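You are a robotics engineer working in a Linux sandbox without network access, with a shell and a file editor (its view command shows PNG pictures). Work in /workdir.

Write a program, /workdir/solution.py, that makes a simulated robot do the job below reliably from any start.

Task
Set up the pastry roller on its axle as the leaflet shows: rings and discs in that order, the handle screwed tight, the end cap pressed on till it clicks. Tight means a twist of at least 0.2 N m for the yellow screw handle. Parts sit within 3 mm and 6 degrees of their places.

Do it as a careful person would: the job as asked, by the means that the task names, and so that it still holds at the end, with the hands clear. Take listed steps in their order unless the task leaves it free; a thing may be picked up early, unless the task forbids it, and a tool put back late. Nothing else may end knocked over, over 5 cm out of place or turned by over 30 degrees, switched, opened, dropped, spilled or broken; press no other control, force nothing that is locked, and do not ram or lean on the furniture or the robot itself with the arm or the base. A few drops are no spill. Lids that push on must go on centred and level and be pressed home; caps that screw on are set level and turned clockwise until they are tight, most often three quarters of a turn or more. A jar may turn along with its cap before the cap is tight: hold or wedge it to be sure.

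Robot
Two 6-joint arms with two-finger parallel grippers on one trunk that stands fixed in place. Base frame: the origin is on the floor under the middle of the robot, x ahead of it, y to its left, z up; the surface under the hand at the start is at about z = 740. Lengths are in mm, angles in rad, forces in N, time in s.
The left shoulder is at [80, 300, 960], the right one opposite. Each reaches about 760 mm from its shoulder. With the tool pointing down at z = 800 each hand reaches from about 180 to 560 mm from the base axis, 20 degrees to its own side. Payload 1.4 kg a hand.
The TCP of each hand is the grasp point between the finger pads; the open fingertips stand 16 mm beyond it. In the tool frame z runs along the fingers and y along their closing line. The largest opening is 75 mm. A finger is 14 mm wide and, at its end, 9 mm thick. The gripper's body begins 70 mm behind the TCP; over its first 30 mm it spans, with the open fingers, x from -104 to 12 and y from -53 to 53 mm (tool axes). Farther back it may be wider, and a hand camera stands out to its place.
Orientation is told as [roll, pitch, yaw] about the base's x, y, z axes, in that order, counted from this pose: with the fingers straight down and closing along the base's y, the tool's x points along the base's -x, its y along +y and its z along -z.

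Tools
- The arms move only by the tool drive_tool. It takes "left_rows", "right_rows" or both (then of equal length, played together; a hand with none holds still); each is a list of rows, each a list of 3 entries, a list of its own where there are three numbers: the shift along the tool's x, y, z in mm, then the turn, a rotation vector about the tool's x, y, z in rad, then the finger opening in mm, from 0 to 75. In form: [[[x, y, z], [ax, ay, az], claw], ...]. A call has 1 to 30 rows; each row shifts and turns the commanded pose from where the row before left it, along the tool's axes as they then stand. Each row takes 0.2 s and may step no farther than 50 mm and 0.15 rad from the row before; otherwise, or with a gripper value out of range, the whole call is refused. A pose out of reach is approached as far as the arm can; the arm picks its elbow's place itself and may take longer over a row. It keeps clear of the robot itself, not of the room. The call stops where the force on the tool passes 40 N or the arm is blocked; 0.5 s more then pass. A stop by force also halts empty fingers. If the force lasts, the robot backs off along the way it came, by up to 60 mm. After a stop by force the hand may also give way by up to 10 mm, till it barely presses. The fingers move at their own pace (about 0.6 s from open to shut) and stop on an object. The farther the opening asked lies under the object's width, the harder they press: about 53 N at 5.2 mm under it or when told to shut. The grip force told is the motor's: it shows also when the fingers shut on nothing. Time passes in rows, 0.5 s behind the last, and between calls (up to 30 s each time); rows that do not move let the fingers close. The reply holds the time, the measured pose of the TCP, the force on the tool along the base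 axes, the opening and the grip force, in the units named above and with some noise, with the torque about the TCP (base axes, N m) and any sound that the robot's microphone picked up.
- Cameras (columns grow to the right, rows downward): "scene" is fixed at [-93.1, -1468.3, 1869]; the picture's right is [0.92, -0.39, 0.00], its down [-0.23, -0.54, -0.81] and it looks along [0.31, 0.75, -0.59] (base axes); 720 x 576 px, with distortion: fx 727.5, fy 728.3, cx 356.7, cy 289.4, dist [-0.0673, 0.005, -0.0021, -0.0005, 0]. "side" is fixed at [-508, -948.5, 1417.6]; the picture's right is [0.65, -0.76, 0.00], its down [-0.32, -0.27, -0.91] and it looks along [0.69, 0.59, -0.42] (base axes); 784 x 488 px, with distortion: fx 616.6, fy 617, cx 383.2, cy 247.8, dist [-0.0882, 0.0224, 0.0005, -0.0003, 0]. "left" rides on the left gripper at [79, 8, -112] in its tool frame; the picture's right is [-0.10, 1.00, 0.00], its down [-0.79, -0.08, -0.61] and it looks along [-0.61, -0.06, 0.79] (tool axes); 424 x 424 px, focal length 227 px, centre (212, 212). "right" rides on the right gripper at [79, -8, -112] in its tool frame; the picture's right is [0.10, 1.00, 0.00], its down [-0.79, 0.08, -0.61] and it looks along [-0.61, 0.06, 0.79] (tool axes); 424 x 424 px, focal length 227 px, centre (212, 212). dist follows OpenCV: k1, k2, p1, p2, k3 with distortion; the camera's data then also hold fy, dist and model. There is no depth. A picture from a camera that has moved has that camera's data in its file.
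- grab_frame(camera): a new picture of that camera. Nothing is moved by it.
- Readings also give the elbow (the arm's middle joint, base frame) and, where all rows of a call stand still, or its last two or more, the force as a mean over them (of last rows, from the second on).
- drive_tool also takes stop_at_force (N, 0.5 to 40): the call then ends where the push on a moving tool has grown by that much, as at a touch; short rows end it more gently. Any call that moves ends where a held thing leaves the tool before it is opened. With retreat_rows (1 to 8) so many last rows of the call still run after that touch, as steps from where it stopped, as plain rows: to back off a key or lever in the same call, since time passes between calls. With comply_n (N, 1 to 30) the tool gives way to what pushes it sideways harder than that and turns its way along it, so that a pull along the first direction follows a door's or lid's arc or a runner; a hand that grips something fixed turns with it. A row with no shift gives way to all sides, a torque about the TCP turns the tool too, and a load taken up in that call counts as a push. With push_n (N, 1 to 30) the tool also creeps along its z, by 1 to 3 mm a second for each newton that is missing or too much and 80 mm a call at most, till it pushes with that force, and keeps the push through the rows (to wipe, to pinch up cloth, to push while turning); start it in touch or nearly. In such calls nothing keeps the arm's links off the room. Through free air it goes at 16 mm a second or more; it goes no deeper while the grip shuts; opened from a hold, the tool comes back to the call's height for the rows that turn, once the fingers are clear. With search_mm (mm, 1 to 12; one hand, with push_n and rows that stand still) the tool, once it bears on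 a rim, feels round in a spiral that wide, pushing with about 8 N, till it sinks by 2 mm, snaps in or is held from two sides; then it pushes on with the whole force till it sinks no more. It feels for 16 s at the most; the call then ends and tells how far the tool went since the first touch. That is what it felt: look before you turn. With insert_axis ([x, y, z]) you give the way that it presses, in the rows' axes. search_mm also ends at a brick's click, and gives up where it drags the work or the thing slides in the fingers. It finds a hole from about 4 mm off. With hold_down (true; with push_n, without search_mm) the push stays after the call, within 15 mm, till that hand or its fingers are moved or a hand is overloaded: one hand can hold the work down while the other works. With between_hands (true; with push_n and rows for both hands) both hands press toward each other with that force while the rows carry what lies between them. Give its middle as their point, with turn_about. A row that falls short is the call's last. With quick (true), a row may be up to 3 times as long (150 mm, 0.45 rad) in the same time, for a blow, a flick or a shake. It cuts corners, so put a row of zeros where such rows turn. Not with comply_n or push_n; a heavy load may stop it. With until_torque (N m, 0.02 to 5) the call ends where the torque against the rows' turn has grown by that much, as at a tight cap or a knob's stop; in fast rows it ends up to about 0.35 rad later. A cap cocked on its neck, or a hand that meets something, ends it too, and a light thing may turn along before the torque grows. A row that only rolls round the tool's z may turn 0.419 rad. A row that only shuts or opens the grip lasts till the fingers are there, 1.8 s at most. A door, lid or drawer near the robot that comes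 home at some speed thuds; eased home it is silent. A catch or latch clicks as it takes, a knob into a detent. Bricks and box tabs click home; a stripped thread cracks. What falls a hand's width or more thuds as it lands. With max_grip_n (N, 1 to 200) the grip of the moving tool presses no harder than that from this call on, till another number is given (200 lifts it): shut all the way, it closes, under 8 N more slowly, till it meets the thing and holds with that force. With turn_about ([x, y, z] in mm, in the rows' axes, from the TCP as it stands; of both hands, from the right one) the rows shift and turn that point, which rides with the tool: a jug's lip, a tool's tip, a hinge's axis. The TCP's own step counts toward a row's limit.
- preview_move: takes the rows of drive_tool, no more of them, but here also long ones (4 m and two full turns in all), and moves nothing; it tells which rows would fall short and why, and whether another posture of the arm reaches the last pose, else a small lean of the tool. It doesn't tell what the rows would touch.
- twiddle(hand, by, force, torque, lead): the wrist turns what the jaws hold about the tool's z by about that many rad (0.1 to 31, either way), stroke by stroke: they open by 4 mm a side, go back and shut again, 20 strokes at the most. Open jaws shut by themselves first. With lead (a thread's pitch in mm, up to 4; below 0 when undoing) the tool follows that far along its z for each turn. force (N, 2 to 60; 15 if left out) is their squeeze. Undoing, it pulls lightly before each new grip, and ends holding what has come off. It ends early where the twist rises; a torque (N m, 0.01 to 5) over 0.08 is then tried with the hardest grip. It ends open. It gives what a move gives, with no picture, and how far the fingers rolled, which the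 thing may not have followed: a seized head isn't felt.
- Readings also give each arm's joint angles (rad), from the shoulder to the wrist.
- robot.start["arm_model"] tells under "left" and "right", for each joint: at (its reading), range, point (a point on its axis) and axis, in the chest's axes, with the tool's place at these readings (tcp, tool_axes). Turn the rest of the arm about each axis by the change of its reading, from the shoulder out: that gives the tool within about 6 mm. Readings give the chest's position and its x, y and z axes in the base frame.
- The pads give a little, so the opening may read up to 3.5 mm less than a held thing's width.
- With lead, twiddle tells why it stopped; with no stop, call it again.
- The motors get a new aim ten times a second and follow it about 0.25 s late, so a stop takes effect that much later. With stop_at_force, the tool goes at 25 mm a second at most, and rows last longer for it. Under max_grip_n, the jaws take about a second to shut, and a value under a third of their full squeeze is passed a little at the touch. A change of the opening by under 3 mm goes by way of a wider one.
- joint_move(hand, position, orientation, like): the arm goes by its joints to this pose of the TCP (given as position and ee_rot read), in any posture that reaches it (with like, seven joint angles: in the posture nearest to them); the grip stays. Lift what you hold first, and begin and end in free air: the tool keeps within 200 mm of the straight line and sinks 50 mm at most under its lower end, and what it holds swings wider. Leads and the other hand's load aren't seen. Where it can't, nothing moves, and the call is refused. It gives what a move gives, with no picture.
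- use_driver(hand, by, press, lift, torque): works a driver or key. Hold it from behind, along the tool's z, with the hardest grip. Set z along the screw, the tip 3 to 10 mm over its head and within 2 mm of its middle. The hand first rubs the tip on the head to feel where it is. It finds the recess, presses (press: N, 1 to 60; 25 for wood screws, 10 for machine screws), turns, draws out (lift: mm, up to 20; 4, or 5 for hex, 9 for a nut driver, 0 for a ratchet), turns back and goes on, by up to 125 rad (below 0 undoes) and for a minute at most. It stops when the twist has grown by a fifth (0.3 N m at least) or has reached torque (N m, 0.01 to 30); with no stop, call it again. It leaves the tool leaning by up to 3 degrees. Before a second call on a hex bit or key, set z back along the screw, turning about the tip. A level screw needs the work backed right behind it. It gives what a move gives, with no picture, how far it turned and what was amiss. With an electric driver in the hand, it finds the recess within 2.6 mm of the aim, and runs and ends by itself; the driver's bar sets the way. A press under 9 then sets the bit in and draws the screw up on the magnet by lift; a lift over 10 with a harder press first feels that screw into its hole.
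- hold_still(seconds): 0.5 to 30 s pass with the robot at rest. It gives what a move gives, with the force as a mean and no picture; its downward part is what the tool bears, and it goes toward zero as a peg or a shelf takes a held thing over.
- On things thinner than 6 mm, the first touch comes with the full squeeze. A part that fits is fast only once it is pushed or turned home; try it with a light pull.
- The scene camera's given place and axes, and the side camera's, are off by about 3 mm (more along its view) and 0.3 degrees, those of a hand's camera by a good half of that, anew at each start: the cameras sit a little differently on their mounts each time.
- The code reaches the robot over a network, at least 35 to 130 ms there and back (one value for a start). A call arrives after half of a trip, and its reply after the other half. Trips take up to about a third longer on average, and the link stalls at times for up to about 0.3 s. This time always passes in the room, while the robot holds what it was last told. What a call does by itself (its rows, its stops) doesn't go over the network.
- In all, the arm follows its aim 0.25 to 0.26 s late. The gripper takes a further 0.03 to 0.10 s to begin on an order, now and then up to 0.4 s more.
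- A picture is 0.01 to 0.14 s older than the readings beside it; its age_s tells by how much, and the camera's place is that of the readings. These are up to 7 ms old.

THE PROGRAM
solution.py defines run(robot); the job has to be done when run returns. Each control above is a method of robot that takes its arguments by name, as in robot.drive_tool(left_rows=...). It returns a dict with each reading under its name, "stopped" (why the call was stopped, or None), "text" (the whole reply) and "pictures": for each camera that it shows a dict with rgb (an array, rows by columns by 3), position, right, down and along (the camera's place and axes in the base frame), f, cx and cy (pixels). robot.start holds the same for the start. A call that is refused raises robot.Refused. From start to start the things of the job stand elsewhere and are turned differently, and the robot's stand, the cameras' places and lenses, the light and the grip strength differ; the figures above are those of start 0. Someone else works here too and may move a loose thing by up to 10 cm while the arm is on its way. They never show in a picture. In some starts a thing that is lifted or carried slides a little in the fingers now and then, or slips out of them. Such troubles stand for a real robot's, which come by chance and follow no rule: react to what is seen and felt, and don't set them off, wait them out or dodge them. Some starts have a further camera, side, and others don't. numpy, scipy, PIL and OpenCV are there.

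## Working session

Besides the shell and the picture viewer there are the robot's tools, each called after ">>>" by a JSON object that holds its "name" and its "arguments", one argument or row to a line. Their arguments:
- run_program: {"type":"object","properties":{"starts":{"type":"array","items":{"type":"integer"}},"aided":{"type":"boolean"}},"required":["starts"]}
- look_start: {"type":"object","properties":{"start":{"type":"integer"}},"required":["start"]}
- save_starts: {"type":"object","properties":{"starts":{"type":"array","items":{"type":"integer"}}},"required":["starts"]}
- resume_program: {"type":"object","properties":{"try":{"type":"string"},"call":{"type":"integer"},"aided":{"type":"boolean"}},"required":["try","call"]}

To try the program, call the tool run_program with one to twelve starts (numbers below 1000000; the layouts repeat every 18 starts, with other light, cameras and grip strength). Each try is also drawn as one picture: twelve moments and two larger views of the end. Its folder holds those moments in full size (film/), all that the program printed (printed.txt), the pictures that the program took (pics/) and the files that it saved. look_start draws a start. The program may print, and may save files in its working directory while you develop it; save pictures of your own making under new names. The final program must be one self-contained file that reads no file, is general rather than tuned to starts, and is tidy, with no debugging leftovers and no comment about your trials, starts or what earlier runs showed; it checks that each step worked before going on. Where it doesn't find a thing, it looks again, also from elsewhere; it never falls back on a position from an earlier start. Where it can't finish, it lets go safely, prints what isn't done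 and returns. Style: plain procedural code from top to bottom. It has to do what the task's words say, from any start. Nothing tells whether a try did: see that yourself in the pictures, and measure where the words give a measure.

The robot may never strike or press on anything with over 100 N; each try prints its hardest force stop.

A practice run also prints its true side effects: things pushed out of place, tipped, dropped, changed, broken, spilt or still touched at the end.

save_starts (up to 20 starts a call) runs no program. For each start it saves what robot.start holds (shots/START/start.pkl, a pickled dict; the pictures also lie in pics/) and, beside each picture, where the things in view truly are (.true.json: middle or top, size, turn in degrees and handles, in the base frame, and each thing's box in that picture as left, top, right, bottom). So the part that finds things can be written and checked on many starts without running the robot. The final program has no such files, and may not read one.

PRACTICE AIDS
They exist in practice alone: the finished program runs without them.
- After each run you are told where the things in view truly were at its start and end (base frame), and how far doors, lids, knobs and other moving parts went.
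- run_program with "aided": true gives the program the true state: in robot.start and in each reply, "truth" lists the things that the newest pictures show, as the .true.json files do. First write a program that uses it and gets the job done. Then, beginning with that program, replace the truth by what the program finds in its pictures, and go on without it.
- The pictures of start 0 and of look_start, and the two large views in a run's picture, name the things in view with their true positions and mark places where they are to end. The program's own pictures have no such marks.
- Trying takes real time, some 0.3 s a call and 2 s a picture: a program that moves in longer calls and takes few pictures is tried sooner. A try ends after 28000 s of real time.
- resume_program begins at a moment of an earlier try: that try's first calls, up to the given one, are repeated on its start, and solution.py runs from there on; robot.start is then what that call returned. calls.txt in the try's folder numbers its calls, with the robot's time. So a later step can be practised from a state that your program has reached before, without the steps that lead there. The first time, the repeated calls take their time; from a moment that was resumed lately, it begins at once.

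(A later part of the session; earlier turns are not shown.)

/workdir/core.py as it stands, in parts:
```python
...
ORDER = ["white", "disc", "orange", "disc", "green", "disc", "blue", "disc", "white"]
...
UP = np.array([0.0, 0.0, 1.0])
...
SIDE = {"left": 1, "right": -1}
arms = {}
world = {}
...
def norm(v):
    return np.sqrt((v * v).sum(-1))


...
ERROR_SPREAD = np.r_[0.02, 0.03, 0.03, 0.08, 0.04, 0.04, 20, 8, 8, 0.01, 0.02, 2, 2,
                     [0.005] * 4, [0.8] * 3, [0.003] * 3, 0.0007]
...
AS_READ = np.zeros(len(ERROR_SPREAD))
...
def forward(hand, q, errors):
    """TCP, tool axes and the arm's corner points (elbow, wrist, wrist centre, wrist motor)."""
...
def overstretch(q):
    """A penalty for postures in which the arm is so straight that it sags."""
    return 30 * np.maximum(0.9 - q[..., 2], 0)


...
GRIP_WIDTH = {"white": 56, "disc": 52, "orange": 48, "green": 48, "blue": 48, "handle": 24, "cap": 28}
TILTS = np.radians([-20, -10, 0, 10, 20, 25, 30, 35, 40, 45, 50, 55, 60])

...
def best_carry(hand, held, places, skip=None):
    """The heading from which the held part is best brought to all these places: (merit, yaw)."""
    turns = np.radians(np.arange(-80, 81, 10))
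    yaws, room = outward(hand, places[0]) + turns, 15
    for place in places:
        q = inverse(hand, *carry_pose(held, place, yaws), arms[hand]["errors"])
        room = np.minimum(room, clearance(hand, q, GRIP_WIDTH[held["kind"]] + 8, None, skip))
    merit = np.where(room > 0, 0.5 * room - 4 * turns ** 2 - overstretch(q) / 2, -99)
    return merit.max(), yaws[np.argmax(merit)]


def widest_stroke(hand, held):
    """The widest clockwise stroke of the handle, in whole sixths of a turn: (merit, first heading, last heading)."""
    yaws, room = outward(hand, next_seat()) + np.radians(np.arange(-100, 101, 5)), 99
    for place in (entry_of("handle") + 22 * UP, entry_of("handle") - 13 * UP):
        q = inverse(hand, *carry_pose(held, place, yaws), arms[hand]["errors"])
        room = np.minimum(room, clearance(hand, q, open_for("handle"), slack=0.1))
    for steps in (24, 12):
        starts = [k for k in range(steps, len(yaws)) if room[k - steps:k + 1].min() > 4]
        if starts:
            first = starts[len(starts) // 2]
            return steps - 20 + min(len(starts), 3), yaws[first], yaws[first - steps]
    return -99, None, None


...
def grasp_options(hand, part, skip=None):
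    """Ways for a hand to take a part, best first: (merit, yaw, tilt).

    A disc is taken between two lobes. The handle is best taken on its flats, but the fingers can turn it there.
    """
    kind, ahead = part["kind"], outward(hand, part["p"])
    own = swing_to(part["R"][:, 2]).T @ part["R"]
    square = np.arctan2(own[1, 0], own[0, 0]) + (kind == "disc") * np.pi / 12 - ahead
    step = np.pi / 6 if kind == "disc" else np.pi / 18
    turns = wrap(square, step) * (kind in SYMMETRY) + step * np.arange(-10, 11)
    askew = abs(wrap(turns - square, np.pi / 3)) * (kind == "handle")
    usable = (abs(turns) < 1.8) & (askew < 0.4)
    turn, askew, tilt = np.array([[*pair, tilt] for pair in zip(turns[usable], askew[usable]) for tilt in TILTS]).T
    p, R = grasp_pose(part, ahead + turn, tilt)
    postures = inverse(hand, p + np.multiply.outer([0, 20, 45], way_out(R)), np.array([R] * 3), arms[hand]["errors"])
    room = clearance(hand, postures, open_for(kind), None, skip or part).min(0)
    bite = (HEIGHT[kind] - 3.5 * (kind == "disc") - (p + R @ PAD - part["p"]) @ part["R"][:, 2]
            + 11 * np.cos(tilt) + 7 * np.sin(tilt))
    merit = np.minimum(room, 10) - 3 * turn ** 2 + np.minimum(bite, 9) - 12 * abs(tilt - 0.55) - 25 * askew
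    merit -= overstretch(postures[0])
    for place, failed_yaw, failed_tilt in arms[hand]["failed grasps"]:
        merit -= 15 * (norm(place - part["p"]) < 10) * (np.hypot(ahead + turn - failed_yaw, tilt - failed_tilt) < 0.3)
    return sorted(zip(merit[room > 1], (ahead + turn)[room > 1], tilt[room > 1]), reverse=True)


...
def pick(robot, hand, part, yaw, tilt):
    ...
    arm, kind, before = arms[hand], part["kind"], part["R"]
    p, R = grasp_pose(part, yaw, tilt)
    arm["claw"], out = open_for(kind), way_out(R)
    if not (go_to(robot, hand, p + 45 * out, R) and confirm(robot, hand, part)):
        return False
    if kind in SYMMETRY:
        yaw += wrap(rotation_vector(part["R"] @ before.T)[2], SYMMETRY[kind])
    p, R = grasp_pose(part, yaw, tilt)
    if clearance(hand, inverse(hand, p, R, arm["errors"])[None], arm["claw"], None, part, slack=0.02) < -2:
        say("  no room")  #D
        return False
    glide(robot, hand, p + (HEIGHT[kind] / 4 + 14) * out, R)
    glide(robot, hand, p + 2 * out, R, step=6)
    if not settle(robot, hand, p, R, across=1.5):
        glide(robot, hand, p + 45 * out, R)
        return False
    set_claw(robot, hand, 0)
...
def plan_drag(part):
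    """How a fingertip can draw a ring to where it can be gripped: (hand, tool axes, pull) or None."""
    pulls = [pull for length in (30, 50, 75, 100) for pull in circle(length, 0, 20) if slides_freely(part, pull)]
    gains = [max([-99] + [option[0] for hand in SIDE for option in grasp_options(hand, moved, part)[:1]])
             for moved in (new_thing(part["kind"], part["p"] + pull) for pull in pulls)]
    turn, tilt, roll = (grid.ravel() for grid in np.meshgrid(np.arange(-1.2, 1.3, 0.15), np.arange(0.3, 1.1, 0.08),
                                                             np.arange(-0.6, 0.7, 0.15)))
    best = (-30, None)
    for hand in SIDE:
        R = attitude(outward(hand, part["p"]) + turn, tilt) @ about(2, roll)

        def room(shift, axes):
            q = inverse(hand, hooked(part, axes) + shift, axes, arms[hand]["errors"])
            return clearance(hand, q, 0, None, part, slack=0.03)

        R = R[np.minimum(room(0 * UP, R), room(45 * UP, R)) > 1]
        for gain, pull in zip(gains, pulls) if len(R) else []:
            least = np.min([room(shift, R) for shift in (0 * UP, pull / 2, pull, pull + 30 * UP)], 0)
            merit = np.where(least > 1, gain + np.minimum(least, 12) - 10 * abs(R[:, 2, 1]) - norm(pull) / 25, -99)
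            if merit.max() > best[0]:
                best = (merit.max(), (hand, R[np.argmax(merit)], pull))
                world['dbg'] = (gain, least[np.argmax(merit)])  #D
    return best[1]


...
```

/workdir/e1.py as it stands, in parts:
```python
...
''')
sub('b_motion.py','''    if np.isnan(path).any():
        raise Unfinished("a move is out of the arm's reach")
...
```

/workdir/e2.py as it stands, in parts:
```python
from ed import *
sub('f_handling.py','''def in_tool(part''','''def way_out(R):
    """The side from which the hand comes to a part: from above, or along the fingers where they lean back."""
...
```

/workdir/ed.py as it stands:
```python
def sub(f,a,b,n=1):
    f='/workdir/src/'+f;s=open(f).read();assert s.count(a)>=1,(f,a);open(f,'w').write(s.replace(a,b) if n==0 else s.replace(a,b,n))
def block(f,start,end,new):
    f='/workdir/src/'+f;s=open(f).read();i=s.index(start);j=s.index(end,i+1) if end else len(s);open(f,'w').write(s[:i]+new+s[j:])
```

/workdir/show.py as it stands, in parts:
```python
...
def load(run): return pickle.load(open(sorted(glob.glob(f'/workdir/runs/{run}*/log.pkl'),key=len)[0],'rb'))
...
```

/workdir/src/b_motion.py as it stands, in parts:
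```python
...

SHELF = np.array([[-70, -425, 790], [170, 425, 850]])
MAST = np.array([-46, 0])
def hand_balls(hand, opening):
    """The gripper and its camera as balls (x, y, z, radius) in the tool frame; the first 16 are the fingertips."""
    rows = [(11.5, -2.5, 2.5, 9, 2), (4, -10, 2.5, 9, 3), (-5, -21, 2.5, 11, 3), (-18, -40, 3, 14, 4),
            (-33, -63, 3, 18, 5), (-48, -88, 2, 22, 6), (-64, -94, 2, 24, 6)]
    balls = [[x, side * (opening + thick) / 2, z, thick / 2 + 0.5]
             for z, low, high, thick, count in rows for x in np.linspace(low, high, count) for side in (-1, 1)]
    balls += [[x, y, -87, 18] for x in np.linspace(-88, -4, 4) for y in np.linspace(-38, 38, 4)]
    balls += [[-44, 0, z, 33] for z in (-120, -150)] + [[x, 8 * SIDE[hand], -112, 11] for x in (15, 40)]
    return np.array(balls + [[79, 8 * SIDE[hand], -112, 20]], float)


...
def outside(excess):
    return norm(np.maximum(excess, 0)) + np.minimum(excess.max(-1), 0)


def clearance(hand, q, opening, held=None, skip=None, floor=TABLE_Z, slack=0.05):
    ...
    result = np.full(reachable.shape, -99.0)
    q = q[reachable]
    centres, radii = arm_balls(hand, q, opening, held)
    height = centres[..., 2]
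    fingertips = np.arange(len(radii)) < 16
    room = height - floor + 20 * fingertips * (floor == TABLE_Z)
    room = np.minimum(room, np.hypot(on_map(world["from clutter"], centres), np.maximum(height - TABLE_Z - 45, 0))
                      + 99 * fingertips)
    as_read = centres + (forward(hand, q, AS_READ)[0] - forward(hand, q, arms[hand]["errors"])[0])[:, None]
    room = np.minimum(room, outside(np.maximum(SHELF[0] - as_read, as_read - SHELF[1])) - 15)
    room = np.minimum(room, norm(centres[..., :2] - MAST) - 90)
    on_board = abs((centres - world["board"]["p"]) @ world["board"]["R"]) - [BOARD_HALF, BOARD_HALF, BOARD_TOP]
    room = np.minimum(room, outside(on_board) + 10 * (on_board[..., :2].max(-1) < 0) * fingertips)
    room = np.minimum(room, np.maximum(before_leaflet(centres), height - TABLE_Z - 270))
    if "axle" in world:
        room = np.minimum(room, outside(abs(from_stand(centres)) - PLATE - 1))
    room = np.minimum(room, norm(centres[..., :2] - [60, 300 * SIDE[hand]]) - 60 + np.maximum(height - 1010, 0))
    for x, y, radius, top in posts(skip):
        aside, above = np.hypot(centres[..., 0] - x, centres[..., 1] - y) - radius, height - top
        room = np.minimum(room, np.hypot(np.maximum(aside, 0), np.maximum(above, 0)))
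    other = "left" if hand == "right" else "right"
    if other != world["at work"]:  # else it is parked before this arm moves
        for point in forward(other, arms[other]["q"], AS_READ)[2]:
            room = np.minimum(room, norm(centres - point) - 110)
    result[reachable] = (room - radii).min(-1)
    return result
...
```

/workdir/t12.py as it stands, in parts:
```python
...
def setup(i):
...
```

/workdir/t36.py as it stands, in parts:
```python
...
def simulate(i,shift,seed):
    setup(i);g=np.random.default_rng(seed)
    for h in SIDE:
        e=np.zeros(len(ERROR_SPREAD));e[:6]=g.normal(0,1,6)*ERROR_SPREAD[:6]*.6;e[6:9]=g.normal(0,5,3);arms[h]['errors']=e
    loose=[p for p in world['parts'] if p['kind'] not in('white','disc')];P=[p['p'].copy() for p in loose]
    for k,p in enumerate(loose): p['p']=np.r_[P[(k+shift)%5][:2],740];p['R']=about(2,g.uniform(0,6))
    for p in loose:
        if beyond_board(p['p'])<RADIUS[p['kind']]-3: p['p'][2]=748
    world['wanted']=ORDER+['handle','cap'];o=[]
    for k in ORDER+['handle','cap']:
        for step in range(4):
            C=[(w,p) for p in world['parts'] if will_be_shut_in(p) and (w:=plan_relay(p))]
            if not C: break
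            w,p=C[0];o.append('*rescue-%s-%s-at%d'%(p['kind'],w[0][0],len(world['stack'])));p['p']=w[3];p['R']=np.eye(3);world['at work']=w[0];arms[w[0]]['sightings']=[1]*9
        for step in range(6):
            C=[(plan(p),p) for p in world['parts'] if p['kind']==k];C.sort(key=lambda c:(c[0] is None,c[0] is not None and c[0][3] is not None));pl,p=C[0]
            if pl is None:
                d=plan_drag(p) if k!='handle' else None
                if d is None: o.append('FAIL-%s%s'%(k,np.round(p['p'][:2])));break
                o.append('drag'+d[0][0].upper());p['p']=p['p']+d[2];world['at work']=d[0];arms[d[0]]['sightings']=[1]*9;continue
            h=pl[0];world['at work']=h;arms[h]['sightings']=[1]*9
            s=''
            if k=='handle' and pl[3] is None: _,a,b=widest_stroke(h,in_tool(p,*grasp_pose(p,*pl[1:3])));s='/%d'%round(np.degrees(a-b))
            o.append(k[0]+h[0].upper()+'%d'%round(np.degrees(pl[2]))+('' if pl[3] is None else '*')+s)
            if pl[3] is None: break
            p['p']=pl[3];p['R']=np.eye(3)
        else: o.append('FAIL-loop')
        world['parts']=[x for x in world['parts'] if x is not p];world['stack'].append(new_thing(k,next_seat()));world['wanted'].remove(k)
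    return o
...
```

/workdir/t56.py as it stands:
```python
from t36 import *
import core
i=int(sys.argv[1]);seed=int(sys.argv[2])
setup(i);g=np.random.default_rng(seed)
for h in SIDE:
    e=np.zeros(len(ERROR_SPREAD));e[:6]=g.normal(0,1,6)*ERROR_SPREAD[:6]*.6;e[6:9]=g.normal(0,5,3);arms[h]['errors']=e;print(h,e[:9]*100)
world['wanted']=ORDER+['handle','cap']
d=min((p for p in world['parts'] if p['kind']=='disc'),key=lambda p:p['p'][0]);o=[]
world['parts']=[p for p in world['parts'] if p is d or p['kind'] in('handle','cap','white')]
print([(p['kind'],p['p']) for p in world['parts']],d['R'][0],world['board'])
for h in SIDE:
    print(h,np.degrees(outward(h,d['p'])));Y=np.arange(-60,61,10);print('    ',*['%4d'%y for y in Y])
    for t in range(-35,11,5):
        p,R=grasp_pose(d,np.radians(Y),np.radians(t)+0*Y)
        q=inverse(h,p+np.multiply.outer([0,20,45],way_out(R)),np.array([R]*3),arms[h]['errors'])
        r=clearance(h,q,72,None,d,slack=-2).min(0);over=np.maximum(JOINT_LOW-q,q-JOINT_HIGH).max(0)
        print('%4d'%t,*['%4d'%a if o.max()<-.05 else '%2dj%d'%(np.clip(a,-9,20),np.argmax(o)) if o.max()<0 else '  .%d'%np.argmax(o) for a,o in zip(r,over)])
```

```bash
cd /workdir && cat > e3.py <<'E'
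from ed import *
sub('b_motion.py','SHELF = np.array([[-70, -425, 790], [170, 425, 850]])','SHELF = np.array([[-70, -425, 790], [162, 425, 860]])')
sub('b_motion.py','''    rows = [(11.5, -2.5, 2.5, 9, 2), (4, -10, 2.5, 9, 3), (-5, -21, 2.5, 11, 3), (-18, -40, 3, 14, 4),
            (-33, -63, 3, 18, 5), (-48, -88, 2, 22, 6), (-64, -94, 2, 24, 6)]''','''    rows = [(11.5, -2.5, 2.5, 9, 2), (4, -9, 2, 10, 3), (-5, -20, 1, 13, 3), (-18, -38, 1, 17, 4),
            (-33, -60, 0.5, 21, 5), (-48, -84, 0, 25, 6), (-64, -93, 0, 26, 6)]''')
sub('b_motion.py','''    as_read = centres + (forward(hand, q, AS_READ)[0] - forward(hand, q, arms[hand]["errors"])[0])[:, None]
    room = np.minimum(room, outside(np.maximum(SHELF[0] - as_read, as_read - SHELF[1])) - 15)
''','''    as_read = centres + (forward(hand, q, AS_READ)[0] - forward(hand, q, arms[hand]["errors"])[0])[:, None]
    for points in (centres, as_read):
        room = np.minimum(room, outside(np.maximum(SHELF[0] - points, points - SHELF[1])) - 7)
''')
sub('b_motion.py','''    room = np.minimum(room, norm(centres[..., :2] - [60, 300 * SIDE[hand]]) - 60 + np.maximum(height - 1010, 0))
''','''    room = np.minimum(room, norm(abs(centres[..., :2]) - [60, 300]) - 66 + np.maximum(height - 1010, 0))
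''')
E
python3 e3.py && python3 build.py && cat > t61.py <<'E'
# real arm errors from the logs
import pickle,glob
E={'left':[],'right':[]}
for f in sorted(glob.glob('/workdir/runs/0[2-9]*/log.pkl')):
    a,w=pickle.load(open(f,'rb'))['state']
    for h in a:
        if len(a[h]['sightings'])>8: E[h].append(a[h]['errors'])
pickle.dump(E,open('/workdir/errs.pkl','wb'));print({h:len(E[h]) for h in E})
E
python3 t61.py; cat > t55.py <<'E'
from t36 import *
E=pickle.load(open('errs.pkl','rb'))
for i in (12,14,15,17):
  o={'left':[],'right':[]}
  for seed in range(len(E['left'])):
    setup(i)
    for h in SIDE: arms[h]['errors']=E[h][seed]
    world['wanted']=ORDER+['handle','cap']
    d=min((p for p in world['parts'] if p['kind']=='disc'),key=lambda p:p['p'][0])
    world['parts']=[p for p in world['parts'] if p is d or p['kind'] in('handle','cap','white')]
    for h in SIDE: o[h].append(len(grasp_options(h,d)))
  print(i,d['p'],o)
E
python3 t55.py; python3 t56.py 15 124 | head -16
```

```text
{'left': 20, 'right': 28}
12 [232. 188. 756.] {'left': [11, 11, 11, 12, 9, 11, 9, 12, 11, 11, 11, 13, 11, 11, 12, 13, 11, 10, 9, 11], 'right': [4, 4, 5, 6, 3, 3, 4, 5, 5, 2, 5, 3, 4, 5, 5, 3, 5, 5, 4, 5]}
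14 [233. 101. 756.] {'left': [13, 9, 8, 11, 7, 10, 7, 12, 8, 9, 9, 13, 11, 8, 13, 13, 8, 8, 8, 13], 'right': [10, 8, 8, 10, 6, 7, 8, 9, 9, 5, 8, 7, 8, 9, 10, 6, 11, 8, 8, 9]}
15 [205. 178. 756.] {'left': [6, 5, 6, 6, 2, 5, 3, 6, 4, 6, 6, 6, 5, 5, 6, 6, 5, 5, 2, 6], 'right': [2, 2, 2, 2, 0, 1, 2, 2, 2, 1, 2, 1, 2, 2, 2, 0, 2, 2, 2, 2]}
17 [202. 142. 756.] {'left': [6, 4, 4, 6, 2, 4, 2, 5, 4, 4, 4, 6, 5, 3, 5, 6, 4, 4, 2, 6], 'right': [3, 2, 2, 3, 2, 2, 3, 3, 4, 2, 3, 1, 3, 3, 3, 2, 4, 3, 3, 3]}
left [  -0.4   -1.    -2.    -5.7    1.9    1.5 -513.8  542.  -249.2]
right [   1.3   -2.2    0.4   -9.2    0.2    2.4  -42.5 -387.4  472.9]
[('white', array([389., 120., 756.])), ('disc', array([205., 178., 756.])), ('white', array([325., 302., 756.])), ('handle', array([546., 153., 740.])), ('cap', array([ 558. , -103. ,  740.2]))] [0.7 0.7 0. ] {'kind': 'board', 'p': array([327., 180., 740.]), 'R': array([[ 0.7,  0.7,  0. ],
       [-0.7,  0.7,  0. ],
       [ 0. ,  0. ,  1. ]])}
left -40.076562623303786
      -60  -50  -40  -30  -20  -10    0   10   20   30   40   50   60
 -35  -15   -9   -3   -9  -11  -11   -7  -11  -11  -11   -6  -14  -20
 -30  -16  -11   -5   -8   -8   -9   -6   -9   -9   -9   -9  -16  -22
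 -25  -19  -13   -7   -1   -2   -2   -2   -2   -2   -4  -11  -17  -25
 -20  -22  -15   -9   -3    2    3    3    3    1   -6  -14  -20  -28
 -15  -24  -18  -12   -5    0    3    7    7   -1   -8  -16  -24  -31
 -10  -27  -22  -15   -8   -1    3    3    3   -3  -11  -19  -27  -33
  -5  -30  -25  -19  -13   -5   -2   -2   -2   -7  -15  -23  -30  -36
   0  -34  -30  -24  -18  -10   -8   -9   -9  -12  -20  -27  -34  -39
   5  -38  -34  -29  -23  -16  -16  -16  -16  -17  -25  -32  -37  -41
```

```bash
cd /workdir && cat > e4.py <<'E'
from ed import *
sub('f_handling.py','TILTS = np.radians([-20, -10,','TILTS = np.radians([-20, -15, -10,')
sub('f_handling.py','np.where(room > 0, 0.5 * room - 4 * turns ** 2 - overstretch(q) / 2, -99)','np.where(room > -2, 0.5 * room - 4 * turns ** 2 - overstretch(q) / 2, -99)')
sub('f_handling.py','room[k - steps:k + 1].min() > 4]','room[k - steps:k + 1].min() > 2]')
sub('f_handling.py','''    merit -= overstretch(postures[0])
''','''    merit -= overstretch(postures[0]) + 2 * np.maximum(3 - room, 0)
''')
sub('f_handling.py','''    return sorted(zip(merit[room > 1], (ahead + turn)[room > 1], tilt[room > 1]), reverse=True)''','''    return sorted(zip(merit[room > -1], (ahead + turn)[room > -1], tilt[room > -1]), reverse=True)''')
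sub('f_handling.py','slack=0.02) < -2:','slack=0.02) < -4:')
sub('f_handling.py','room(45 * UP, R)) > 1]','room(45 * UP, R)) > 0]')
sub('f_handling.py','np.where(least > 1,','np.where(least > 0,')
E
python3 e4.py && python3 build.py && python3 - <<'E'
s=open('/workdir/t36.py').read()
s=s.replace("e=np.zeros(len(ERROR_SPREAD));e[:6]=g.normal(0,1,6)*ERROR_SPREAD[:6]*.6;e[6:9]=g.normal(0,5,3);arms[h]['errors']=e","E=pickle.load(open('errs.pkl','rb'))[h];arms[h]['errors']=E[g.integers(len(E))]")
open('/workdir/t36.py','w').write(s)
E
cp core.py core_st.py; (OMP_NUM_THREADS=1 nohup python3 t36.py 0,1,2,3,4 11 > stress.txt 2>&1 &)
```

```text
(no output)
```

>>> {"name": "run_program", "arguments": {
  "starts": [94,98,107,105,92,95,97,90,99,116,104,102],
  "aided": true
}}

```text
start 94: the program ran to its end; ended at 809 s after 416 calls; force stops 0; side effects: none; picture: runs/025_start94/film.png
truly, at the start (base frame, mm): white guide ring middle [436.0, 2.0, 761.0], turned -91.0 degrees; yellow fluted disc middle [352.0, 175.0, 761.0], turned -91.0 degrees; orange ribbed ring middle [614.0, -83.0, 749.0], turned 44.0 degrees; yellow fluted disc middle [437.0, 88.0, 761.0], turned -91.0 degrees; green dotted ring middle [584.0, 94.0, 749.0], turned -162.0 degrees; yellow fluted disc middle [522.0, 1.0, 761.0], turned -91.0 degrees; blue grooved ring middle [604.0, 187.0, 749.0], turned -92.0 degrees; yellow fluted disc middle [351.0, 89.0, 761.0], turned -91.0 degrees; white guide ring middle [524.0, 173.0, 761.0], turned -91.0 degrees; yellow screw handle middle [270.0, 23.0, 772.0], turned 89.0 degrees; black end cap middle [472.0, -199.0, 749.0], turned 97.0 degrees; roller axle middle [388.0, -132.0, 844.0], turned -90.0 degrees; yellow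 pineapple cookie middle [326.0, 426.0, 757.0], turned -90.0 degrees; brown cocoa cookie middle [326.0, 360.0, 757.0], turned -90.0 degrees; brown cocoa cookie middle [392.0, 426.0, 757.0], turned -90.0 degrees; yellow pineapple cookie middle [392.0, 360.0, 757.0], turned -90.0 degrees
truly, at the end (base frame, mm): white guide ring middle [388.0, -132.0, 819.0], turned -104.0 degrees; yellow fluted disc middle [388.0, -132.0, 857.0], turned -109.0 degrees; orange ribbed ring middle [388.0, -132.0, 843.0], turned 49.0 degrees; yellow fluted disc middle [388.0, -132.0, 885.0], turned -122.0 degrees; green dotted ring middle [388.0, -132.0, 871.0], turned 151.0 degrees; yellow fluted disc middle [388.0, -132.0, 913.0], turned -99.0 degrees; blue grooved ring middle [388.0, -132.0, 899.0], turned -135.0 degrees; yellow fluted disc middle [388.0, -132.0, 829.0], turned -104.0 degrees; white guide ring middle [387.0, -132.0, 923.0], turned -108.0 degrees; yellow screw handle middle [388.0, -132.0, 960.0], turned 88.0 degrees; black end cap middle [388.0, -132.0, 993.0], turned 101.0 degrees; yellow pineapple cookie middle [326.0, 426.0, 757.0], turned -90.0 degrees; brown cocoa cookie middle [326.0, 360.0, 757.0], turned -90.0 degrees; brown cocoa cookie middle [392.0, 426.0, 757.0], turned -90.0 degrees; yellow pineapple cookie middle [392.0, 360.0, 757.0], turned -90.0 degrees; clear gift box middle [383.0, 578.0, 758.0], turned -90.0 degrees
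The roller is set up.

start 98: the program ran to its end; ended at 899 s after 434 calls; force stops 0; side effects: none; picture: runs/025_start98/film.png
truly, at the start (base frame, mm): white guide ring middle [450.0, 92.0, 761.0], turned -45.0 degrees; yellow fluted disc middle [267.0, 153.0, 761.0], turned -45.0 degrees; orange ribbed ring middle [622.0, 185.0, 749.0], turned -73.0 degrees; yellow fluted disc middle [389.0, 153.0, 761.0], turned -45.0 degrees; green dotted ring middle [411.0, -30.0, 753.0], turned -168.0 degrees; yellow fluted disc middle [511.0, 153.0, 761.0], turned -45.0 degrees; blue grooved ring middle [305.0, 8.0, 749.0], turned -108.0 degrees; yellow fluted disc middle [328.0, 92.0, 761.0], turned -45.0 degrees; white guide ring middle [389.0, 274.0, 761.0], turned -45.0 degrees; yellow screw handle middle [603.0, -45.0, 772.0], turned 76.0 degrees; black end cap middle [509.0, 308.0, 749.0], turned 41.0 degrees; brown cocoa cookie middle [211.0, 366.0, 757.0], turned -45.0 degrees; yellow pineapple cookie middle [164.0, 320.0, 757.0], turned -45.0 degrees; roller axle middle [509.0, -31.0, 844.0], turned -45.0 degrees; wooden peg board middle [389.0, 153.0, 751.0], turned -45.0 degrees; brown cocoa cookie middle [117.0, 273.0, 757.0], turned -45.0 degrees
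truly, at the end (base frame, mm): white guide ring middle [509.0, -31.0, 923.0], turned -59.0 degrees; yellow fluted disc middle [509.0, -31.0, 857.0], turned -105.0 degrees; orange ribbed ring middle [509.0, -31.0, 843.0], turned -102.0 degrees; yellow fluted disc middle [509.0, -31.0, 885.0], turned -76.0 degrees; green dotted ring middle [509.0, -31.0, 871.0], turned -175.0 degrees; yellow fluted disc middle [509.0, -31.0, 913.0], turned -85.0 degrees; blue grooved ring middle [509.0, -31.0, 899.0], turned -130.0 degrees; yellow fluted disc middle [509.0, -31.0, 829.0], turned -77.0 degrees; white guide ring middle [509.0, -32.0, 819.0], turned -96.0 degrees; yellow screw handle middle [509.0, -31.0, 960.0], turned 73.0 degrees; black end cap middle [509.0, -31.0, 993.0], turned 4.0 degrees; yellow pineapple cookie middle [211.0, 460.0, 757.0], turned -45.0 degrees; white sugar cookie middle [164.0, 413.0, 757.0], turned -45.0 degrees; brown cocoa cookie middle [257.0, 506.0, 757.0], turned -45.0 degrees; brown cocoa cookie middle [211.0, 366.0, 757.0], turned -45.0 degrees; yellow pineapple cookie middle [304.0, 460.0, 757.0], turned -45.0 degrees
The roller is set up.

start 107: the program ran to its end; ended at 944 s after 483 calls; force stops 0; side effects: none; picture: runs/025_start107/film.png
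truly, at the start (base frame, mm): white guide ring middle [386.0, 85.0, 761.0], turned -44.0 degrees; yellow fluted disc middle [202.0, 142.0, 761.0], turned -44.0 degrees; orange ribbed ring middle [381.0, 349.0, 749.0], turned -57.0 degrees; yellow fluted disc middle [324.0, 144.0, 761.0], turned -44.0 degrees; green dotted ring middle [217.0, 309.0, 749.0], turned 146.0 degrees; yellow fluted disc middle [445.0, 147.0, 761.0], turned -44.0 degrees; blue grooved ring middle [538.0, 111.0, 749.0], turned -91.0 degrees; yellow fluted disc middle [264.0, 82.0, 761.0], turned -44.0 degrees; white guide ring middle [321.0, 266.0, 761.0], turned -44.0 degrees; yellow screw handle middle [573.0, -65.0, 772.0], turned 124.0 degrees; black end cap middle [409.0, 285.0, 749.0], turned 23.0 degrees; yellow pineapple cookie middle [233.0, 460.0, 757.0], turned -45.0 degrees; roller axle middle [438.0, -31.0, 844.0], turned -45.0 degrees; brown cocoa cookie middle [187.0, 506.0, 757.0], turned -45.0 degrees; leaflet middle [560.0, 378.0, 873.0], turned -44.0 degrees; yellow pineapple cookie middle [140.0, 460.0, 757.0], turned -45.0 degrees
truly, at the end (base frame, mm): white guide ring middle [438.0, -31.0, 819.0], turned -86.0 degrees; yellow fluted disc middle [438.0, -31.0, 913.0], turned -85.0 degrees; orange ribbed ring middle [438.0, -31.0, 843.0], turned -100.0 degrees; yellow fluted disc middle [438.0, -31.0, 857.0], turned -55.0 degrees; green dotted ring middle [438.0, -31.0, 871.0], turned 61.0 degrees; yellow fluted disc middle [438.0, -31.0, 885.0], turned -85.0 degrees; blue grooved ring middle [438.0, -31.0, 899.0], turned -109.0 degrees; yellow fluted disc middle [438.0, -31.0, 829.0], turned -68.0 degrees; white guide ring middle [438.0, -31.0, 923.0], turned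 -82.0 degrees; yellow screw handle middle [438.0, -31.0, 960.0], turned 113.0 degrees; black end cap middle [438.0, -31.0, 993.0], turned -16.0 degrees; yellow pineapple cookie middle [233.0, 460.0, 757.0], turned -45.0 degrees; brown cocoa cookie middle [187.0, 506.0, 757.0], turned -45.0 degrees; yellow pineapple cookie middle [140.0, 460.0, 757.0], turned -45.0 degrees; brown cocoa cookie middle [140.0, 366.0, 757.0], turned -45.0 degrees; white sugar cookie middle [93.0, 413.0, 757.0], turned -45.0 degrees
The roller is set up.

start 105: the program ran to its end; ended at 968 s after 488 calls; force stops 0; side effects: none; picture: runs/025_start105/film.png
truly, at the start (base frame, mm): white guide ring middle [389.0, 121.0, 761.0], turned -44.0 degrees; yellow fluted disc middle [205.0, 178.0, 761.0], turned -44.0 degrees; orange ribbed ring middle [489.0, 18.0, 749.0], turned 46.0 degrees; yellow fluted disc middle [327.0, 180.0, 761.0], turned -44.0 degrees; green dotted ring middle [586.0, 73.0, 749.0], turned 112.0 degrees; yellow fluted disc middle [449.0, 182.0, 761.0], turned -44.0 degrees; blue grooved ring middle [411.0, 332.0, 749.0], turned 136.0 degrees; yellow fluted disc middle [267.0, 119.0, 761.0], turned -44.0 degrees; white guide ring middle [325.0, 302.0, 761.0], turned -44.0 degrees; yellow screw handle middle [546.0, 153.0, 772.0], turned -138.0 degrees; black end cap middle [558.0, -103.0, 749.0], turned 47.0 degrees; roller axle middle [438.0, -31.0, 844.0], turned -45.0 degrees; wooden peg board middle [327.0, 180.0, 751.0], turned -44.0 degrees; yellow pineapple cookie middle [233.0, 460.0, 757.0], turned -45.0 degrees; long cookie tray middle [117.0, 390.0, 744.0], turned -45.0 degrees; leaflet middle [617.0, 348.0, 873.0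], turned -49.0 degrees
truly, at the end (base frame, mm): white guide ring middle [438.0, -31.0, 819.0], turned -62.0 degrees; yellow fluted disc middle [438.0, -31.0, 913.0], turned -133.0 degrees; orange ribbed ring middle [438.0, -31.0, 843.0], turned 42.0 degrees; yellow fluted disc middle [438.0, -31.0, 885.0], turned -73.0 degrees; green dotted ring middle [438.0, -31.0, 871.0], turned 99.0 degrees; yellow fluted disc middle [438.0, -31.0, 857.0], turned -103.0 degrees; blue grooved ring middle [438.0, -31.0, 899.0], turned 89.0 degrees; yellow fluted disc middle [438.0, -31.0, 829.0], turned -105.0 degrees; white guide ring middle [438.0, -31.0, 923.0], turned -76.0 degrees; yellow screw handle middle [438.0, -31.0, 960.0], turned -177.0 degrees; black end cap middle [438.0, -31.0, 992.0], turned 70.0 degrees; yellow pineapple cookie middle [233.0, 460.0, 757.0], turned -45.0 degrees; brown cocoa cookie middle [186.0, 506.0, 757.0], turned -45.0 degrees; yellow pineapple cookie middle [140.0, 460.0, 757.0], turned -45.0 degrees; brown cocoa cookie middle [140.0, 366.0, 757.0], turned -45.0 degrees; long cookie tray middle [117.0, 390.0, 744.0], turned -45.0 degrees
The roller is set up.

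start 92: the program ran to its end; ended at 998 s after 549 calls; force stops 0; side effects: none; picture: runs/025_start92/film.png
truly, at the start (base frame, mm): white guide ring middle [455.0, -4.0, 761.0], turned -40.0 degrees; yellow fluted disc middle [268.0, 42.0, 761.0], turned -40.0 degrees; orange ribbed ring middle [716.0, -43.0, 749.0], turned -180.0 degrees; yellow fluted disc middle [389.0, 52.0, 761.0], turned -40.0 degrees; green dotted ring middle [631.0, -115.0, 749.0], turned -90.0 degrees; yellow fluted disc middle [510.0, 62.0, 761.0], turned -40.0 degrees; blue grooved ring middle [520.0, 187.0, 749.0], turned -17.0 degrees; yellow fluted disc middle [333.0, -14.0, 761.0], turned -40.0 degrees; white guide ring middle [380.0, 173.0, 761.0], turned -40.0 degrees; yellow screw handle middle [416.0, 293.0, 772.0], turned 58.0 degrees; black end cap middle [513.0, -174.0, 749.0], turned -75.0 degrees; wooden peg board middle [389.0, 52.0, 751.0], turned -40.0 degrees; brown cocoa cookie middle [117.0, 202.0, 757.0], turned -45.0 degrees; yellow pineapple cookie middle [164.0, 249.0, 757.0], turned -45.0 degrees; roller axle middle [509.0, -102.0, 844.0], turned -45.0 degrees; brown cocoa cookie middle [211.0, 296.0, 757.0], turned -45.0 degrees
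truly, at the end (base frame, mm): white guide ring middle [509.0, -101.0, 923.0], turned -38.0 degrees; yellow fluted disc middle [509.0, -101.0, 829.0], turned -116.0 degrees; orange ribbed ring middle [509.0, -101.0, 843.0], turned 177.0 degrees; yellow fluted disc middle [509.0, -101.0, 913.0], turned -57.0 degrees; green dotted ring middle [509.0, -101.0, 871.0], turned -91.0 degrees; yellow fluted disc middle [509.0, -101.0, 857.0], turned -27.0 degrees; blue grooved ring middle [509.0, -101.0, 899.0], turned -71.0 degrees; yellow fluted disc middle [509.0, -101.0, 885.0], turned -56.0 degrees; white guide ring middle [509.0, -101.0, 819.0], turned -77.0 degrees; yellow screw handle middle [509.0, -102.0, 960.0], turned -22.0 degrees; black end cap middle [509.0, -102.0, 992.0], turned -137.0 degrees; brown cocoa cookie middle [257.0, 436.0, 757.0], turned -45.0 degrees; yellow pineapple cookie middle [211.0, 389.0, 757.0], turned -45.0 degrees; yellow pineapple cookie middle [304.0, 389.0, 757.0], turned -45.0 degrees; white sugar cookie middle [164.0, 342.0, 757.0], turned -45.0 degrees; leaflet middle [275.0, 696.0, 873.0], turned -45.0 degrees
The roller is set up.

start 95: the program ran to its end; ended at 659 s after 337 calls; force stops 0; side effects: roller handle on the floor; picture: runs/025_start95/film.png
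truly, at the start (base frame, mm): white guide ring middle [427.0, 0.0, 761.0], turned -45.0 degrees; yellow fluted disc middle [244.0, 61.0, 761.0], turned -45.0 degrees; orange ribbed ring middle [449.0, -141.0, 749.0], turned -163.0 degrees; yellow fluted disc middle [366.0, 61.0, 761.0], turned -45.0 degrees; green dotted ring middle [672.0, -44.0, 749.0], turned 24.0 degrees; yellow fluted disc middle [487.0, 61.0, 761.0], turned -45.0 degrees; blue grooved ring middle [564.0, 22.0, 749.0], turned 110.0 degrees; yellow fluted disc middle [305.0, 0.0, 761.0], turned -45.0 degrees; white guide ring middle [365.0, 183.0, 761.0], turned -45.0 degrees; yellow screw handle middle [599.0, -91.0, 772.0], turned -43.0 degrees; black end cap middle [547.0, 220.0, 749.0], turned -137.0 degrees; wooden peg board middle [366.0, 61.0, 751.0], turned -45.0 degrees; roller axle middle [509.0, -102.0, 844.0], turned -45.0 degrees; yellow pineapple cookie middle [164.0, 249.0, 757.0], turned -45.0 degrees; brown cocoa cookie middle [211.0, 296.0, 757.0], turned -45.0 degrees; brown cocoa cookie middle [117.0, 202.0, 757.0], turned -45.0 degrees
truly, at the end (base frame, mm): white guide ring middle [509.0, -102.0, 819.0], turned -60.0 degrees; yellow fluted disc middle [509.0, -102.0, 884.0], turned -113.0 degrees; orange ribbed ring middle [509.0, -101.0, 843.0], turned -172.0 degrees; yellow fluted disc middle [509.0, -102.0, 829.0], turned -53.0 degrees; green dotted ring middle [509.0, -102.0, 870.0], turned 9.0 degrees; yellow fluted disc middle [509.0, -102.0, 857.0], turned -23.0 degrees; blue grooved ring middle [509.0, -101.0, 898.0], turned 121.0 degrees; yellow fluted disc middle [509.0, -101.0, 912.0], turned -89.0 degrees; white guide ring middle [509.0, -101.0,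 922.0], turned -106.0 degrees; yellow screw handle middle [676.0, -351.0, 14.0], turned 15.0 degrees; black end cap middle [547.0, 220.0, 749.0], turned -137.0 degrees; brown cocoa cookie middle [257.0, 436.0, 757.0], turned -45.0 degrees; yellow pineapple cookie middle [211.0, 389.0, 757.0], turned -45.0 degrees; yellow pineapple cookie middle [304.0, 389.0, 757.0], turned -45.0 degrees; white sugar cookie middle [164.0, 342.0, 757.0], turned -45.0 degrees; brown cocoa cookie middle [211.0, 296.0, 757.0], turned -45.0 degrees
Not finished: the screw handle does not get tight. Still to go on: screw handle, end cap.

start 97: the program ran to its end; ended at 908 s after 476 calls; force stops 0; side effects: none; picture: runs/025_start97/film.png
truly, at the start (base frame, mm): white guide ring middle [479.0, -29.0, 761.0], turned -48.0 degrees; yellow fluted disc middle [300.0, 41.0, 761.0], turned -48.0 degrees; orange ribbed ring middle [710.0, -29.0, 749.0], turned 80.0 degrees; yellow fluted disc middle [421.0, 35.0, 761.0], turned -48.0 degrees; green dotted ring middle [581.0, -67.0, 749.0], turned 28.0 degrees; yellow fluted disc middle [542.0, 28.0, 761.0], turned -48.0 degrees; blue grooved ring middle [286.0, 166.0, 749.0], turned -138.0 degrees; yellow fluted disc middle [357.0, -23.0, 761.0], turned -48.0 degrees; white guide ring middle [427.0, 156.0, 761.0], turned -48.0 degrees; yellow screw handle middle [564.0, 201.0, 772.0], turned -72.0 degrees; black end cap middle [523.0, -252.0, 749.0], turned -42.0 degrees; brown cocoa cookie middle [153.0, 167.0, 757.0], turned -45.0 degrees; yellow pineapple cookie middle [199.0, 214.0, 757.0], turned -45.0 degrees; brown cocoa cookie middle [246.0, 260.0, 757.0], turned -45.0 degrees; brown cocoa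 cookie middle [153.0, 260.0, 757.0], turned -45.0 degrees; roller axle middle [545.0, -137.0, 844.0], turned -45.0 degrees
truly, at the end (base frame, mm): white guide ring middle [544.0, -137.0, 819.0], turned -35.0 degrees; yellow fluted disc middle [544.0, -137.0, 829.0], turned -117.0 degrees; orange ribbed ring middle [544.0, -137.0, 843.0], turned 71.0 degrees; yellow fluted disc middle [545.0, -137.0, 913.0], turned -88.0 degrees; green dotted ring middle [545.0, -137.0, 871.0], turned 31.0 degrees; yellow fluted disc middle [544.0, -137.0, 857.0], turned -27.0 degrees; blue grooved ring middle [545.0, -137.0, 899.0], turned 174.0 degrees; yellow fluted disc middle [545.0, -137.0, 885.0], turned -96.0 degrees; white guide ring middle [544.0, -137.0, 923.0], turned -71.0 degrees; yellow screw handle middle [545.0, -137.0, 960.0], turned -104.0 degrees; black end cap middle [545.0, -137.0, 994.0], turned -30.0 degrees; leaflet middle [310.0, 661.0, 873.0], turned -45.0 degrees; brown cocoa cookie middle [293.0, 400.0, 757.0], turned -45.0 degrees; yellow pineapple cookie middle [246.0, 354.0, 757.0], turned -45.0 degrees; red divider strip middle [113.0, 570.0, 760.0], turned -45.0 degrees; red divider strip middle [89.0, 546.0, 760.0], turned -45.0 degrees
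The roller is set up.

start 90: the program ran to its end; ended at 628 s after 324 calls; force stops 0; side effects: none; picture: runs/025_start90/film.png
truly, at the start (base frame, mm): white guide ring middle [401.0, -313.0, 761.0], turned -94.0 degrees; yellow fluted disc middle [328.0, -135.0, 761.0], turned -94.0 degrees; orange ribbed ring middle [521.0, -450.0, 749.0], turned -167.0 degrees; yellow fluted disc middle [407.0, -227.0, 761.0], turned -94.0 degrees; green dotted ring middle [475.0, -41.0, 749.0], turned 1.0 degrees; yellow fluted disc middle [487.0, -320.0, 761.0], turned -94.0 degrees; blue grooved ring middle [320.0, -406.0, 749.0], turned 18.0 degrees; yellow fluted disc middle [322.0, -221.0, 761.0], turned -94.0 degrees; white guide ring middle [500.0, -148.0, 761.0], turned -94.0 degrees; yellow screw handle middle [624.0, -367.0, 772.0], turned 151.0 degrees; black end cap middle [489.0, -537.0, 749.0], turned -15.0 degrees; clear gift box middle [383.0, 278.0, 758.0], turned -90.0 degrees; roller axle middle [388.0, -432.0, 844.0], turned -90.0 degrees; wooden peg board middle [407.0, -227.0, 751.0], turned -94.0 degrees; yellow pineapple cookie middle [326.0, 126.0, 757.0], turned -90.0 degrees; brown cocoa cookie middle [392.0, 126.0, 757.0], turned -90.0 degrees
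truly, at the end (base frame, mm): white guide ring middle [388.0, -432.0, 819.0], turned -145.0 degrees; yellow fluted disc middle [388.0, -432.0, 857.0], turned -157.0 degrees; orange ribbed ring middle [388.0, -432.0, 843.0], turned -152.0 degrees; yellow fluted disc middle [388.0, -432.0, 884.0], turned -128.0 degrees; green dotted ring middle [388.0, -432.0, 870.0], turned -54.0 degrees; yellow fluted disc middle [388.0, -432.0, 912.0], turned -67.0 degrees; blue grooved ring middle [388.0, -432.0, 898.0], turned 29.0 degrees; yellow fluted disc middle [388.0, -432.0, 829.0], turned -157.0 degrees; white guide ring middle [388.0, -432.0, 922.0], turned -146.0 degrees; yellow screw handle middle [624.0, -367.0, 772.0], turned 151.0 degrees; black end cap middle [489.0, -537.0, 749.0], turned -15.0 degrees; roller axle middle [388.0, -432.0, 844.0], turned -90.0 degrees; clear gift box middle [383.0, 278.0, 758.0], turned -90.0 degrees; red divider strip middle [517.0, 373.0, 760.0], turned -90.0 degrees
Not finished: the white guide ring is not to be found. Still to go on: white guide ring, screw handle, end cap.

start 99: the program ran to its end; ended at 778 s after 411 calls; force stops 0; side effects: none; picture: runs/025_start99/film.png
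truly, at the start (base frame, mm): white guide ring middle [358.0, -364.0, 761.0], turned -88.0 degrees; yellow fluted disc middle [267.0, -195.0, 761.0], turned -88.0 degrees; orange ribbed ring middle [404.0, -83.0, 749.0], turned 27.0 degrees; yellow fluted disc middle [355.0, -278.0, 761.0], turned -88.0 degrees; green dotted ring middle [270.0, -472.0, 749.0], turned 46.0 degrees; yellow fluted disc middle [444.0, -361.0, 761.0], turned -88.0 degrees; blue grooved ring middle [574.0, -297.0, 749.0], turned -92.0 degrees; yellow fluted disc middle [269.0, -281.0, 761.0], turned -88.0 degrees; white guide ring middle [438.0, -189.0, 761.0], turned -88.0 degrees; yellow screw handle middle [442.0, -540.0, 772.0], turned -149.0 degrees; black end cap middle [560.0, -515.0, 749.0], turned 168.0 degrees; clear gift box middle [333.0, 228.0, 758.0], turned -90.0 degrees; roller axle middle [338.0, -482.0, 844.0], turned -90.0 degrees; red divider strip middle [467.0, 323.0, 760.0], turned -90.0 degrees; red divider strip middle [500.0, 323.0, 760.0], turned -90.0 degrees; red divider strip middle [533.0, 323.0, 760.0], turned -90.0 degrees
truly, at the end (base frame, mm): white guide ring middle [337.0, -482.0, 923.0], turned -92.0 degrees; yellow fluted disc middle [337.0, -482.0, 857.0], turned -175.0 degrees; orange ribbed ring middle [337.0, -482.0, 843.0], turned -41.0 degrees; yellow fluted disc middle [338.0, -482.0, 885.0], turned -147.0 degrees; green dotted ring middle [337.0, -482.0, 871.0], turned 11.0 degrees; yellow fluted disc middle [337.0, -482.0, 829.0], turned -80.0 degrees; blue grooved ring middle [337.0, -482.0, 899.0], turned -128.0 degrees; yellow fluted disc middle [337.0, -482.0, 913.0], turned -172.0 degrees; white guide ring middle [338.0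, -481.0, 819.0], turned -160.0 degrees; yellow screw handle middle [338.0, -482.0, 960.0], turned 176.0 degrees; black end cap middle [338.0, -482.0, 993.0], turned 158.0 degrees; roller axle middle [338.0, -482.0, 844.0], turned -91.0 degrees; wooden peg board middle [354.0, -278.0, 751.0], turned -88.0 degrees; clear gift box middle [333.0, 228.0, 758.0], turned -90.0 degrees; red divider strip middle [467.0, 323.0, 760.0], turned -90.0 degrees; red divider strip middle [500.0, 323.0, 760.0], turned -90.0 degrees
The roller is set up.

start 116: the program ran to its end; ended at 951 s after 528 calls; force stops 0; side effects: none; picture: runs/025_start116/film.png
truly, at the start (base frame, mm): white guide ring middle [450.0, 92.0, 761.0], turned -45.0 degrees; yellow fluted disc middle [267.0, 153.0, 761.0], turned -45.0 degrees; orange ribbed ring middle [622.0, 185.0, 749.0], turned -73.0 degrees; yellow fluted disc middle [389.0, 153.0, 761.0], turned -45.0 degrees; green dotted ring middle [411.0, -30.0, 753.0], turned -168.0 degrees; yellow fluted disc middle [511.0, 153.0, 761.0], turned -45.0 degrees; blue grooved ring middle [305.0, 8.0, 749.0], turned -108.0 degrees; yellow fluted disc middle [328.0, 92.0, 761.0], turned -45.0 degrees; white guide ring middle [389.0, 274.0, 761.0], turned -45.0 degrees; yellow screw handle middle [603.0, -45.0, 772.0], turned 76.0 degrees; black end cap middle [509.0, 308.0, 749.0], turned 41.0 degrees; brown cocoa cookie middle [211.0, 366.0, 757.0], turned -45.0 degrees; yellow pineapple cookie middle [164.0, 320.0, 757.0], turned -45.0 degrees; roller axle middle [509.0, -31.0, 844.0], turned -45.0 degrees; wooden peg board middle [389.0, 153.0, 751.0], turned -45.0 degrees; brown cocoa cookie middle [117.0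, 273.0, 757.0], turned -45.0 degrees
truly, at the end (base frame, mm): white guide ring middle [509.0, -31.0, 819.0], turned -60.0 degrees; yellow fluted disc middle [509.0, -31.0, 857.0], turned -106.0 degrees; orange ribbed ring middle [509.0, -31.0, 843.0], turned -105.0 degrees; yellow fluted disc middle [509.0, -31.0, 885.0], turned -81.0 degrees; green dotted ring middle [509.0, -31.0, 871.0], turned -138.0 degrees; yellow fluted disc middle [509.0, -31.0, 913.0], turned -86.0 degrees; blue grooved ring middle [509.0, -31.0, 899.0], turned -132.0 degrees; yellow fluted disc middle [509.0, -31.0, 829.0], turned -76.0 degrees; white guide ring middle [509.0, -31.0, 923.0], turned -83.0 degrees; yellow screw handle middle [509.0, -31.0, 960.0], turned 49.0 degrees; black end cap middle [509.0, -31.0, 993.0], turned 4.0 degrees; yellow pineapple cookie middle [211.0, 460.0, 757.0], turned -45.0 degrees; white sugar cookie middle [164.0, 413.0, 757.0], turned -45.0 degrees; brown cocoa cookie middle [257.0, 506.0, 757.0], turned -45.0 degrees; brown cocoa cookie middle [211.0, 366.0, 757.0], turned -45.0 degrees; yellow pineapple cookie middle [304.0, 460.0, 757.0], turned -45.0 degrees
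The roller is set up.

start 104: the program ran to its end; ended at 898 s after 443 calls; force stops 0; side effects: none; picture: runs/025_start104/film.png
truly, at the start (base frame, mm): white guide ring middle [412.0, 31.0, 761.0], turned -48.0 degrees; yellow fluted disc middle [233.0, 101.0, 761.0], turned -48.0 degrees; orange ribbed ring middle [271.0, 283.0, 749.0], turned -75.0 degrees; yellow fluted disc middle [355.0, 95.0, 761.0], turned -48.0 degrees; green dotted ring middle [567.0, -90.0, 749.0], turned -149.0 degrees; yellow fluted disc middle [476.0, 89.0, 761.0], turned -48.0 degrees; blue grooved ring middle [538.0, 207.0, 749.0], turned -132.0 degrees; yellow fluted disc middle [291.0, 37.0, 761.0], turned -48.0 degrees; white guide ring middle [361.0, 217.0, 761.0], turned -48.0 degrees; yellow screw handle middle [557.0, 16.0, 772.0], turned 65.0 degrees; black end cap middle [619.0, -29.0, 749.0], turned 129.0 degrees; wooden peg board middle [355.0, 95.0, 751.0], turned -48.0 degrees; roller axle middle [474.0, -66.0, 844.0], turned -45.0 degrees; yellow pineapple cookie middle [129.0, 284.0, 757.0], turned -45.0 degrees; brown cocoa cookie middle [175.0, 331.0, 757.0], turned -45.0 degrees; long cookie tray middle [152.0, 354.0, 744.0], turned -45.0 degrees
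truly, at the end (base frame, mm): white guide ring middle [474.0, -66.0, 819.0], turned -88.0 degrees; yellow fluted disc middle [473.0, -66.0, 857.0], turned -169.0 degrees; orange ribbed ring middle [474.0, -67.0, 843.0], turned -118.0 degrees; yellow fluted disc middle [473.0, -66.0, 913.0], turned -64.0 degrees; green dotted ring middle [473.0, -66.0, 871.0], turned -131.0 degrees; yellow fluted disc middle [474.0, -66.0, 885.0], turned -18.0 degrees; blue grooved ring middle [473.0, -66.0, 899.0], turned -156.0 degrees; yellow fluted disc middle [473.0, -66.0, 829.0], turned -84.0 degrees; white guide ring middle [473.0, -66.0, 923.0], turned -74.0 degrees; yellow screw handle middle [473.0, -66.0, 960.0], turned 100.0 degrees; black end cap middle [473.0, -66.0, 993.0], turned 108.0 degrees; brown cocoa cookie middle [222.0, 471.0, 757.0], turned -45.0 degrees; yellow pineapple cookie middle [175.0, 424.0, 757.0], turned -45.0 degrees; yellow pineapple cookie middle [269.0, 424.0, 757.0], turned -45.0 degrees; white sugar cookie middle [129.0, 378.0, 757.0], turned -45.0 degrees; brown cocoa cookie middle [175.0, 331.0, 757.0], turned -45.0 degrees
The roller is set up.

start 102: the program ran to its end; ended at 877 s after 430 calls; force stops 0; side effects: none; picture: runs/025_start102/film.png
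truly, at the start (base frame, mm): white guide ring middle [414.0, 127.0, 761.0], turned -45.0 degrees; yellow fluted disc middle [232.0, 188.0, 761.0], turned -45.0 degrees; orange ribbed ring middle [610.0, 38.0, 749.0], turned -37.0 degrees; yellow fluted disc middle [354.0, 188.0, 761.0], turned -45.0 degrees; green dotted ring middle [547.0, 216.0, 749.0], turned 65.0 degrees; yellow fluted disc middle [475.0, 188.0, 761.0], turned -45.0 degrees; blue grooved ring middle [307.0, 376.0, 749.0], turned -148.0 degrees; yellow fluted disc middle [293.0, 127.0, 761.0], turned -45.0 degrees; white guide ring middle [354.0, 310.0, 761.0], turned -45.0 degrees; yellow screw handle middle [523.0, 79.0, 772.0], turned -8.0 degrees; black end cap middle [523.0, 287.0, 749.0], turned 162.0 degrees; wooden peg board middle [354.0, 188.0, 751.0], turned -45.0 degrees; brown cocoa cookie middle [175.0, 402.0, 757.0], turned -45.0 degrees; yellow pineapple cookie middle [269.0, 495.0, 757.0], turned -45.0 degrees; roller axle middle [474.0, 4.0, 844.0], turned -45.0 degrees; yellow pineapple cookie middle [129.0, 355.0, 757.0], turned -45.0 degrees
truly, at the end (base frame, mm): white guide ring middle [473.0, 4.0, 819.0], turned -90.0 degrees; yellow fluted disc middle [474.0, 4.0, 857.0], turned -162.0 degrees; orange ribbed ring middle [473.0, 4.0, 843.0], turned -60.0 degrees; yellow fluted disc middle [474.0, 4.0, 829.0], turned -72.0 degrees; green dotted ring middle [474.0, 4.0, 871.0], turned 35.0 degrees; yellow fluted disc middle [474.0, 4.0, 913.0], turned -86.0 degrees; blue grooved ring middle [474.0, 4.0, 899.0], turned -154.0 degrees; yellow fluted disc middle [474.0, 4.0, 885.0], turned -73.0 degrees; white guide ring middle [474.0, 4.0, 923.0], turned -86.0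 degrees; yellow screw handle middle [474.0, 4.0, 960.0], turned 15.0 degrees; black end cap middle [474.0, 4.0, 993.0], turned 128.0 degrees; yellow pineapple cookie middle [175.0, 495.0, 757.0], turned -45.0 degrees; brown cocoa cookie middle [175.0, 402.0, 757.0], turned -45.0 degrees; yellow pineapple cookie middle [269.0, 495.0, 757.0], turned -45.0 degrees; white sugar cookie middle [129.0, 448.0, 757.0], turned -45.0 degrees; brown cocoa cookie middle [222.0, 542.0, 757.0], turned -45.0 degrees
The roller is set up.
```

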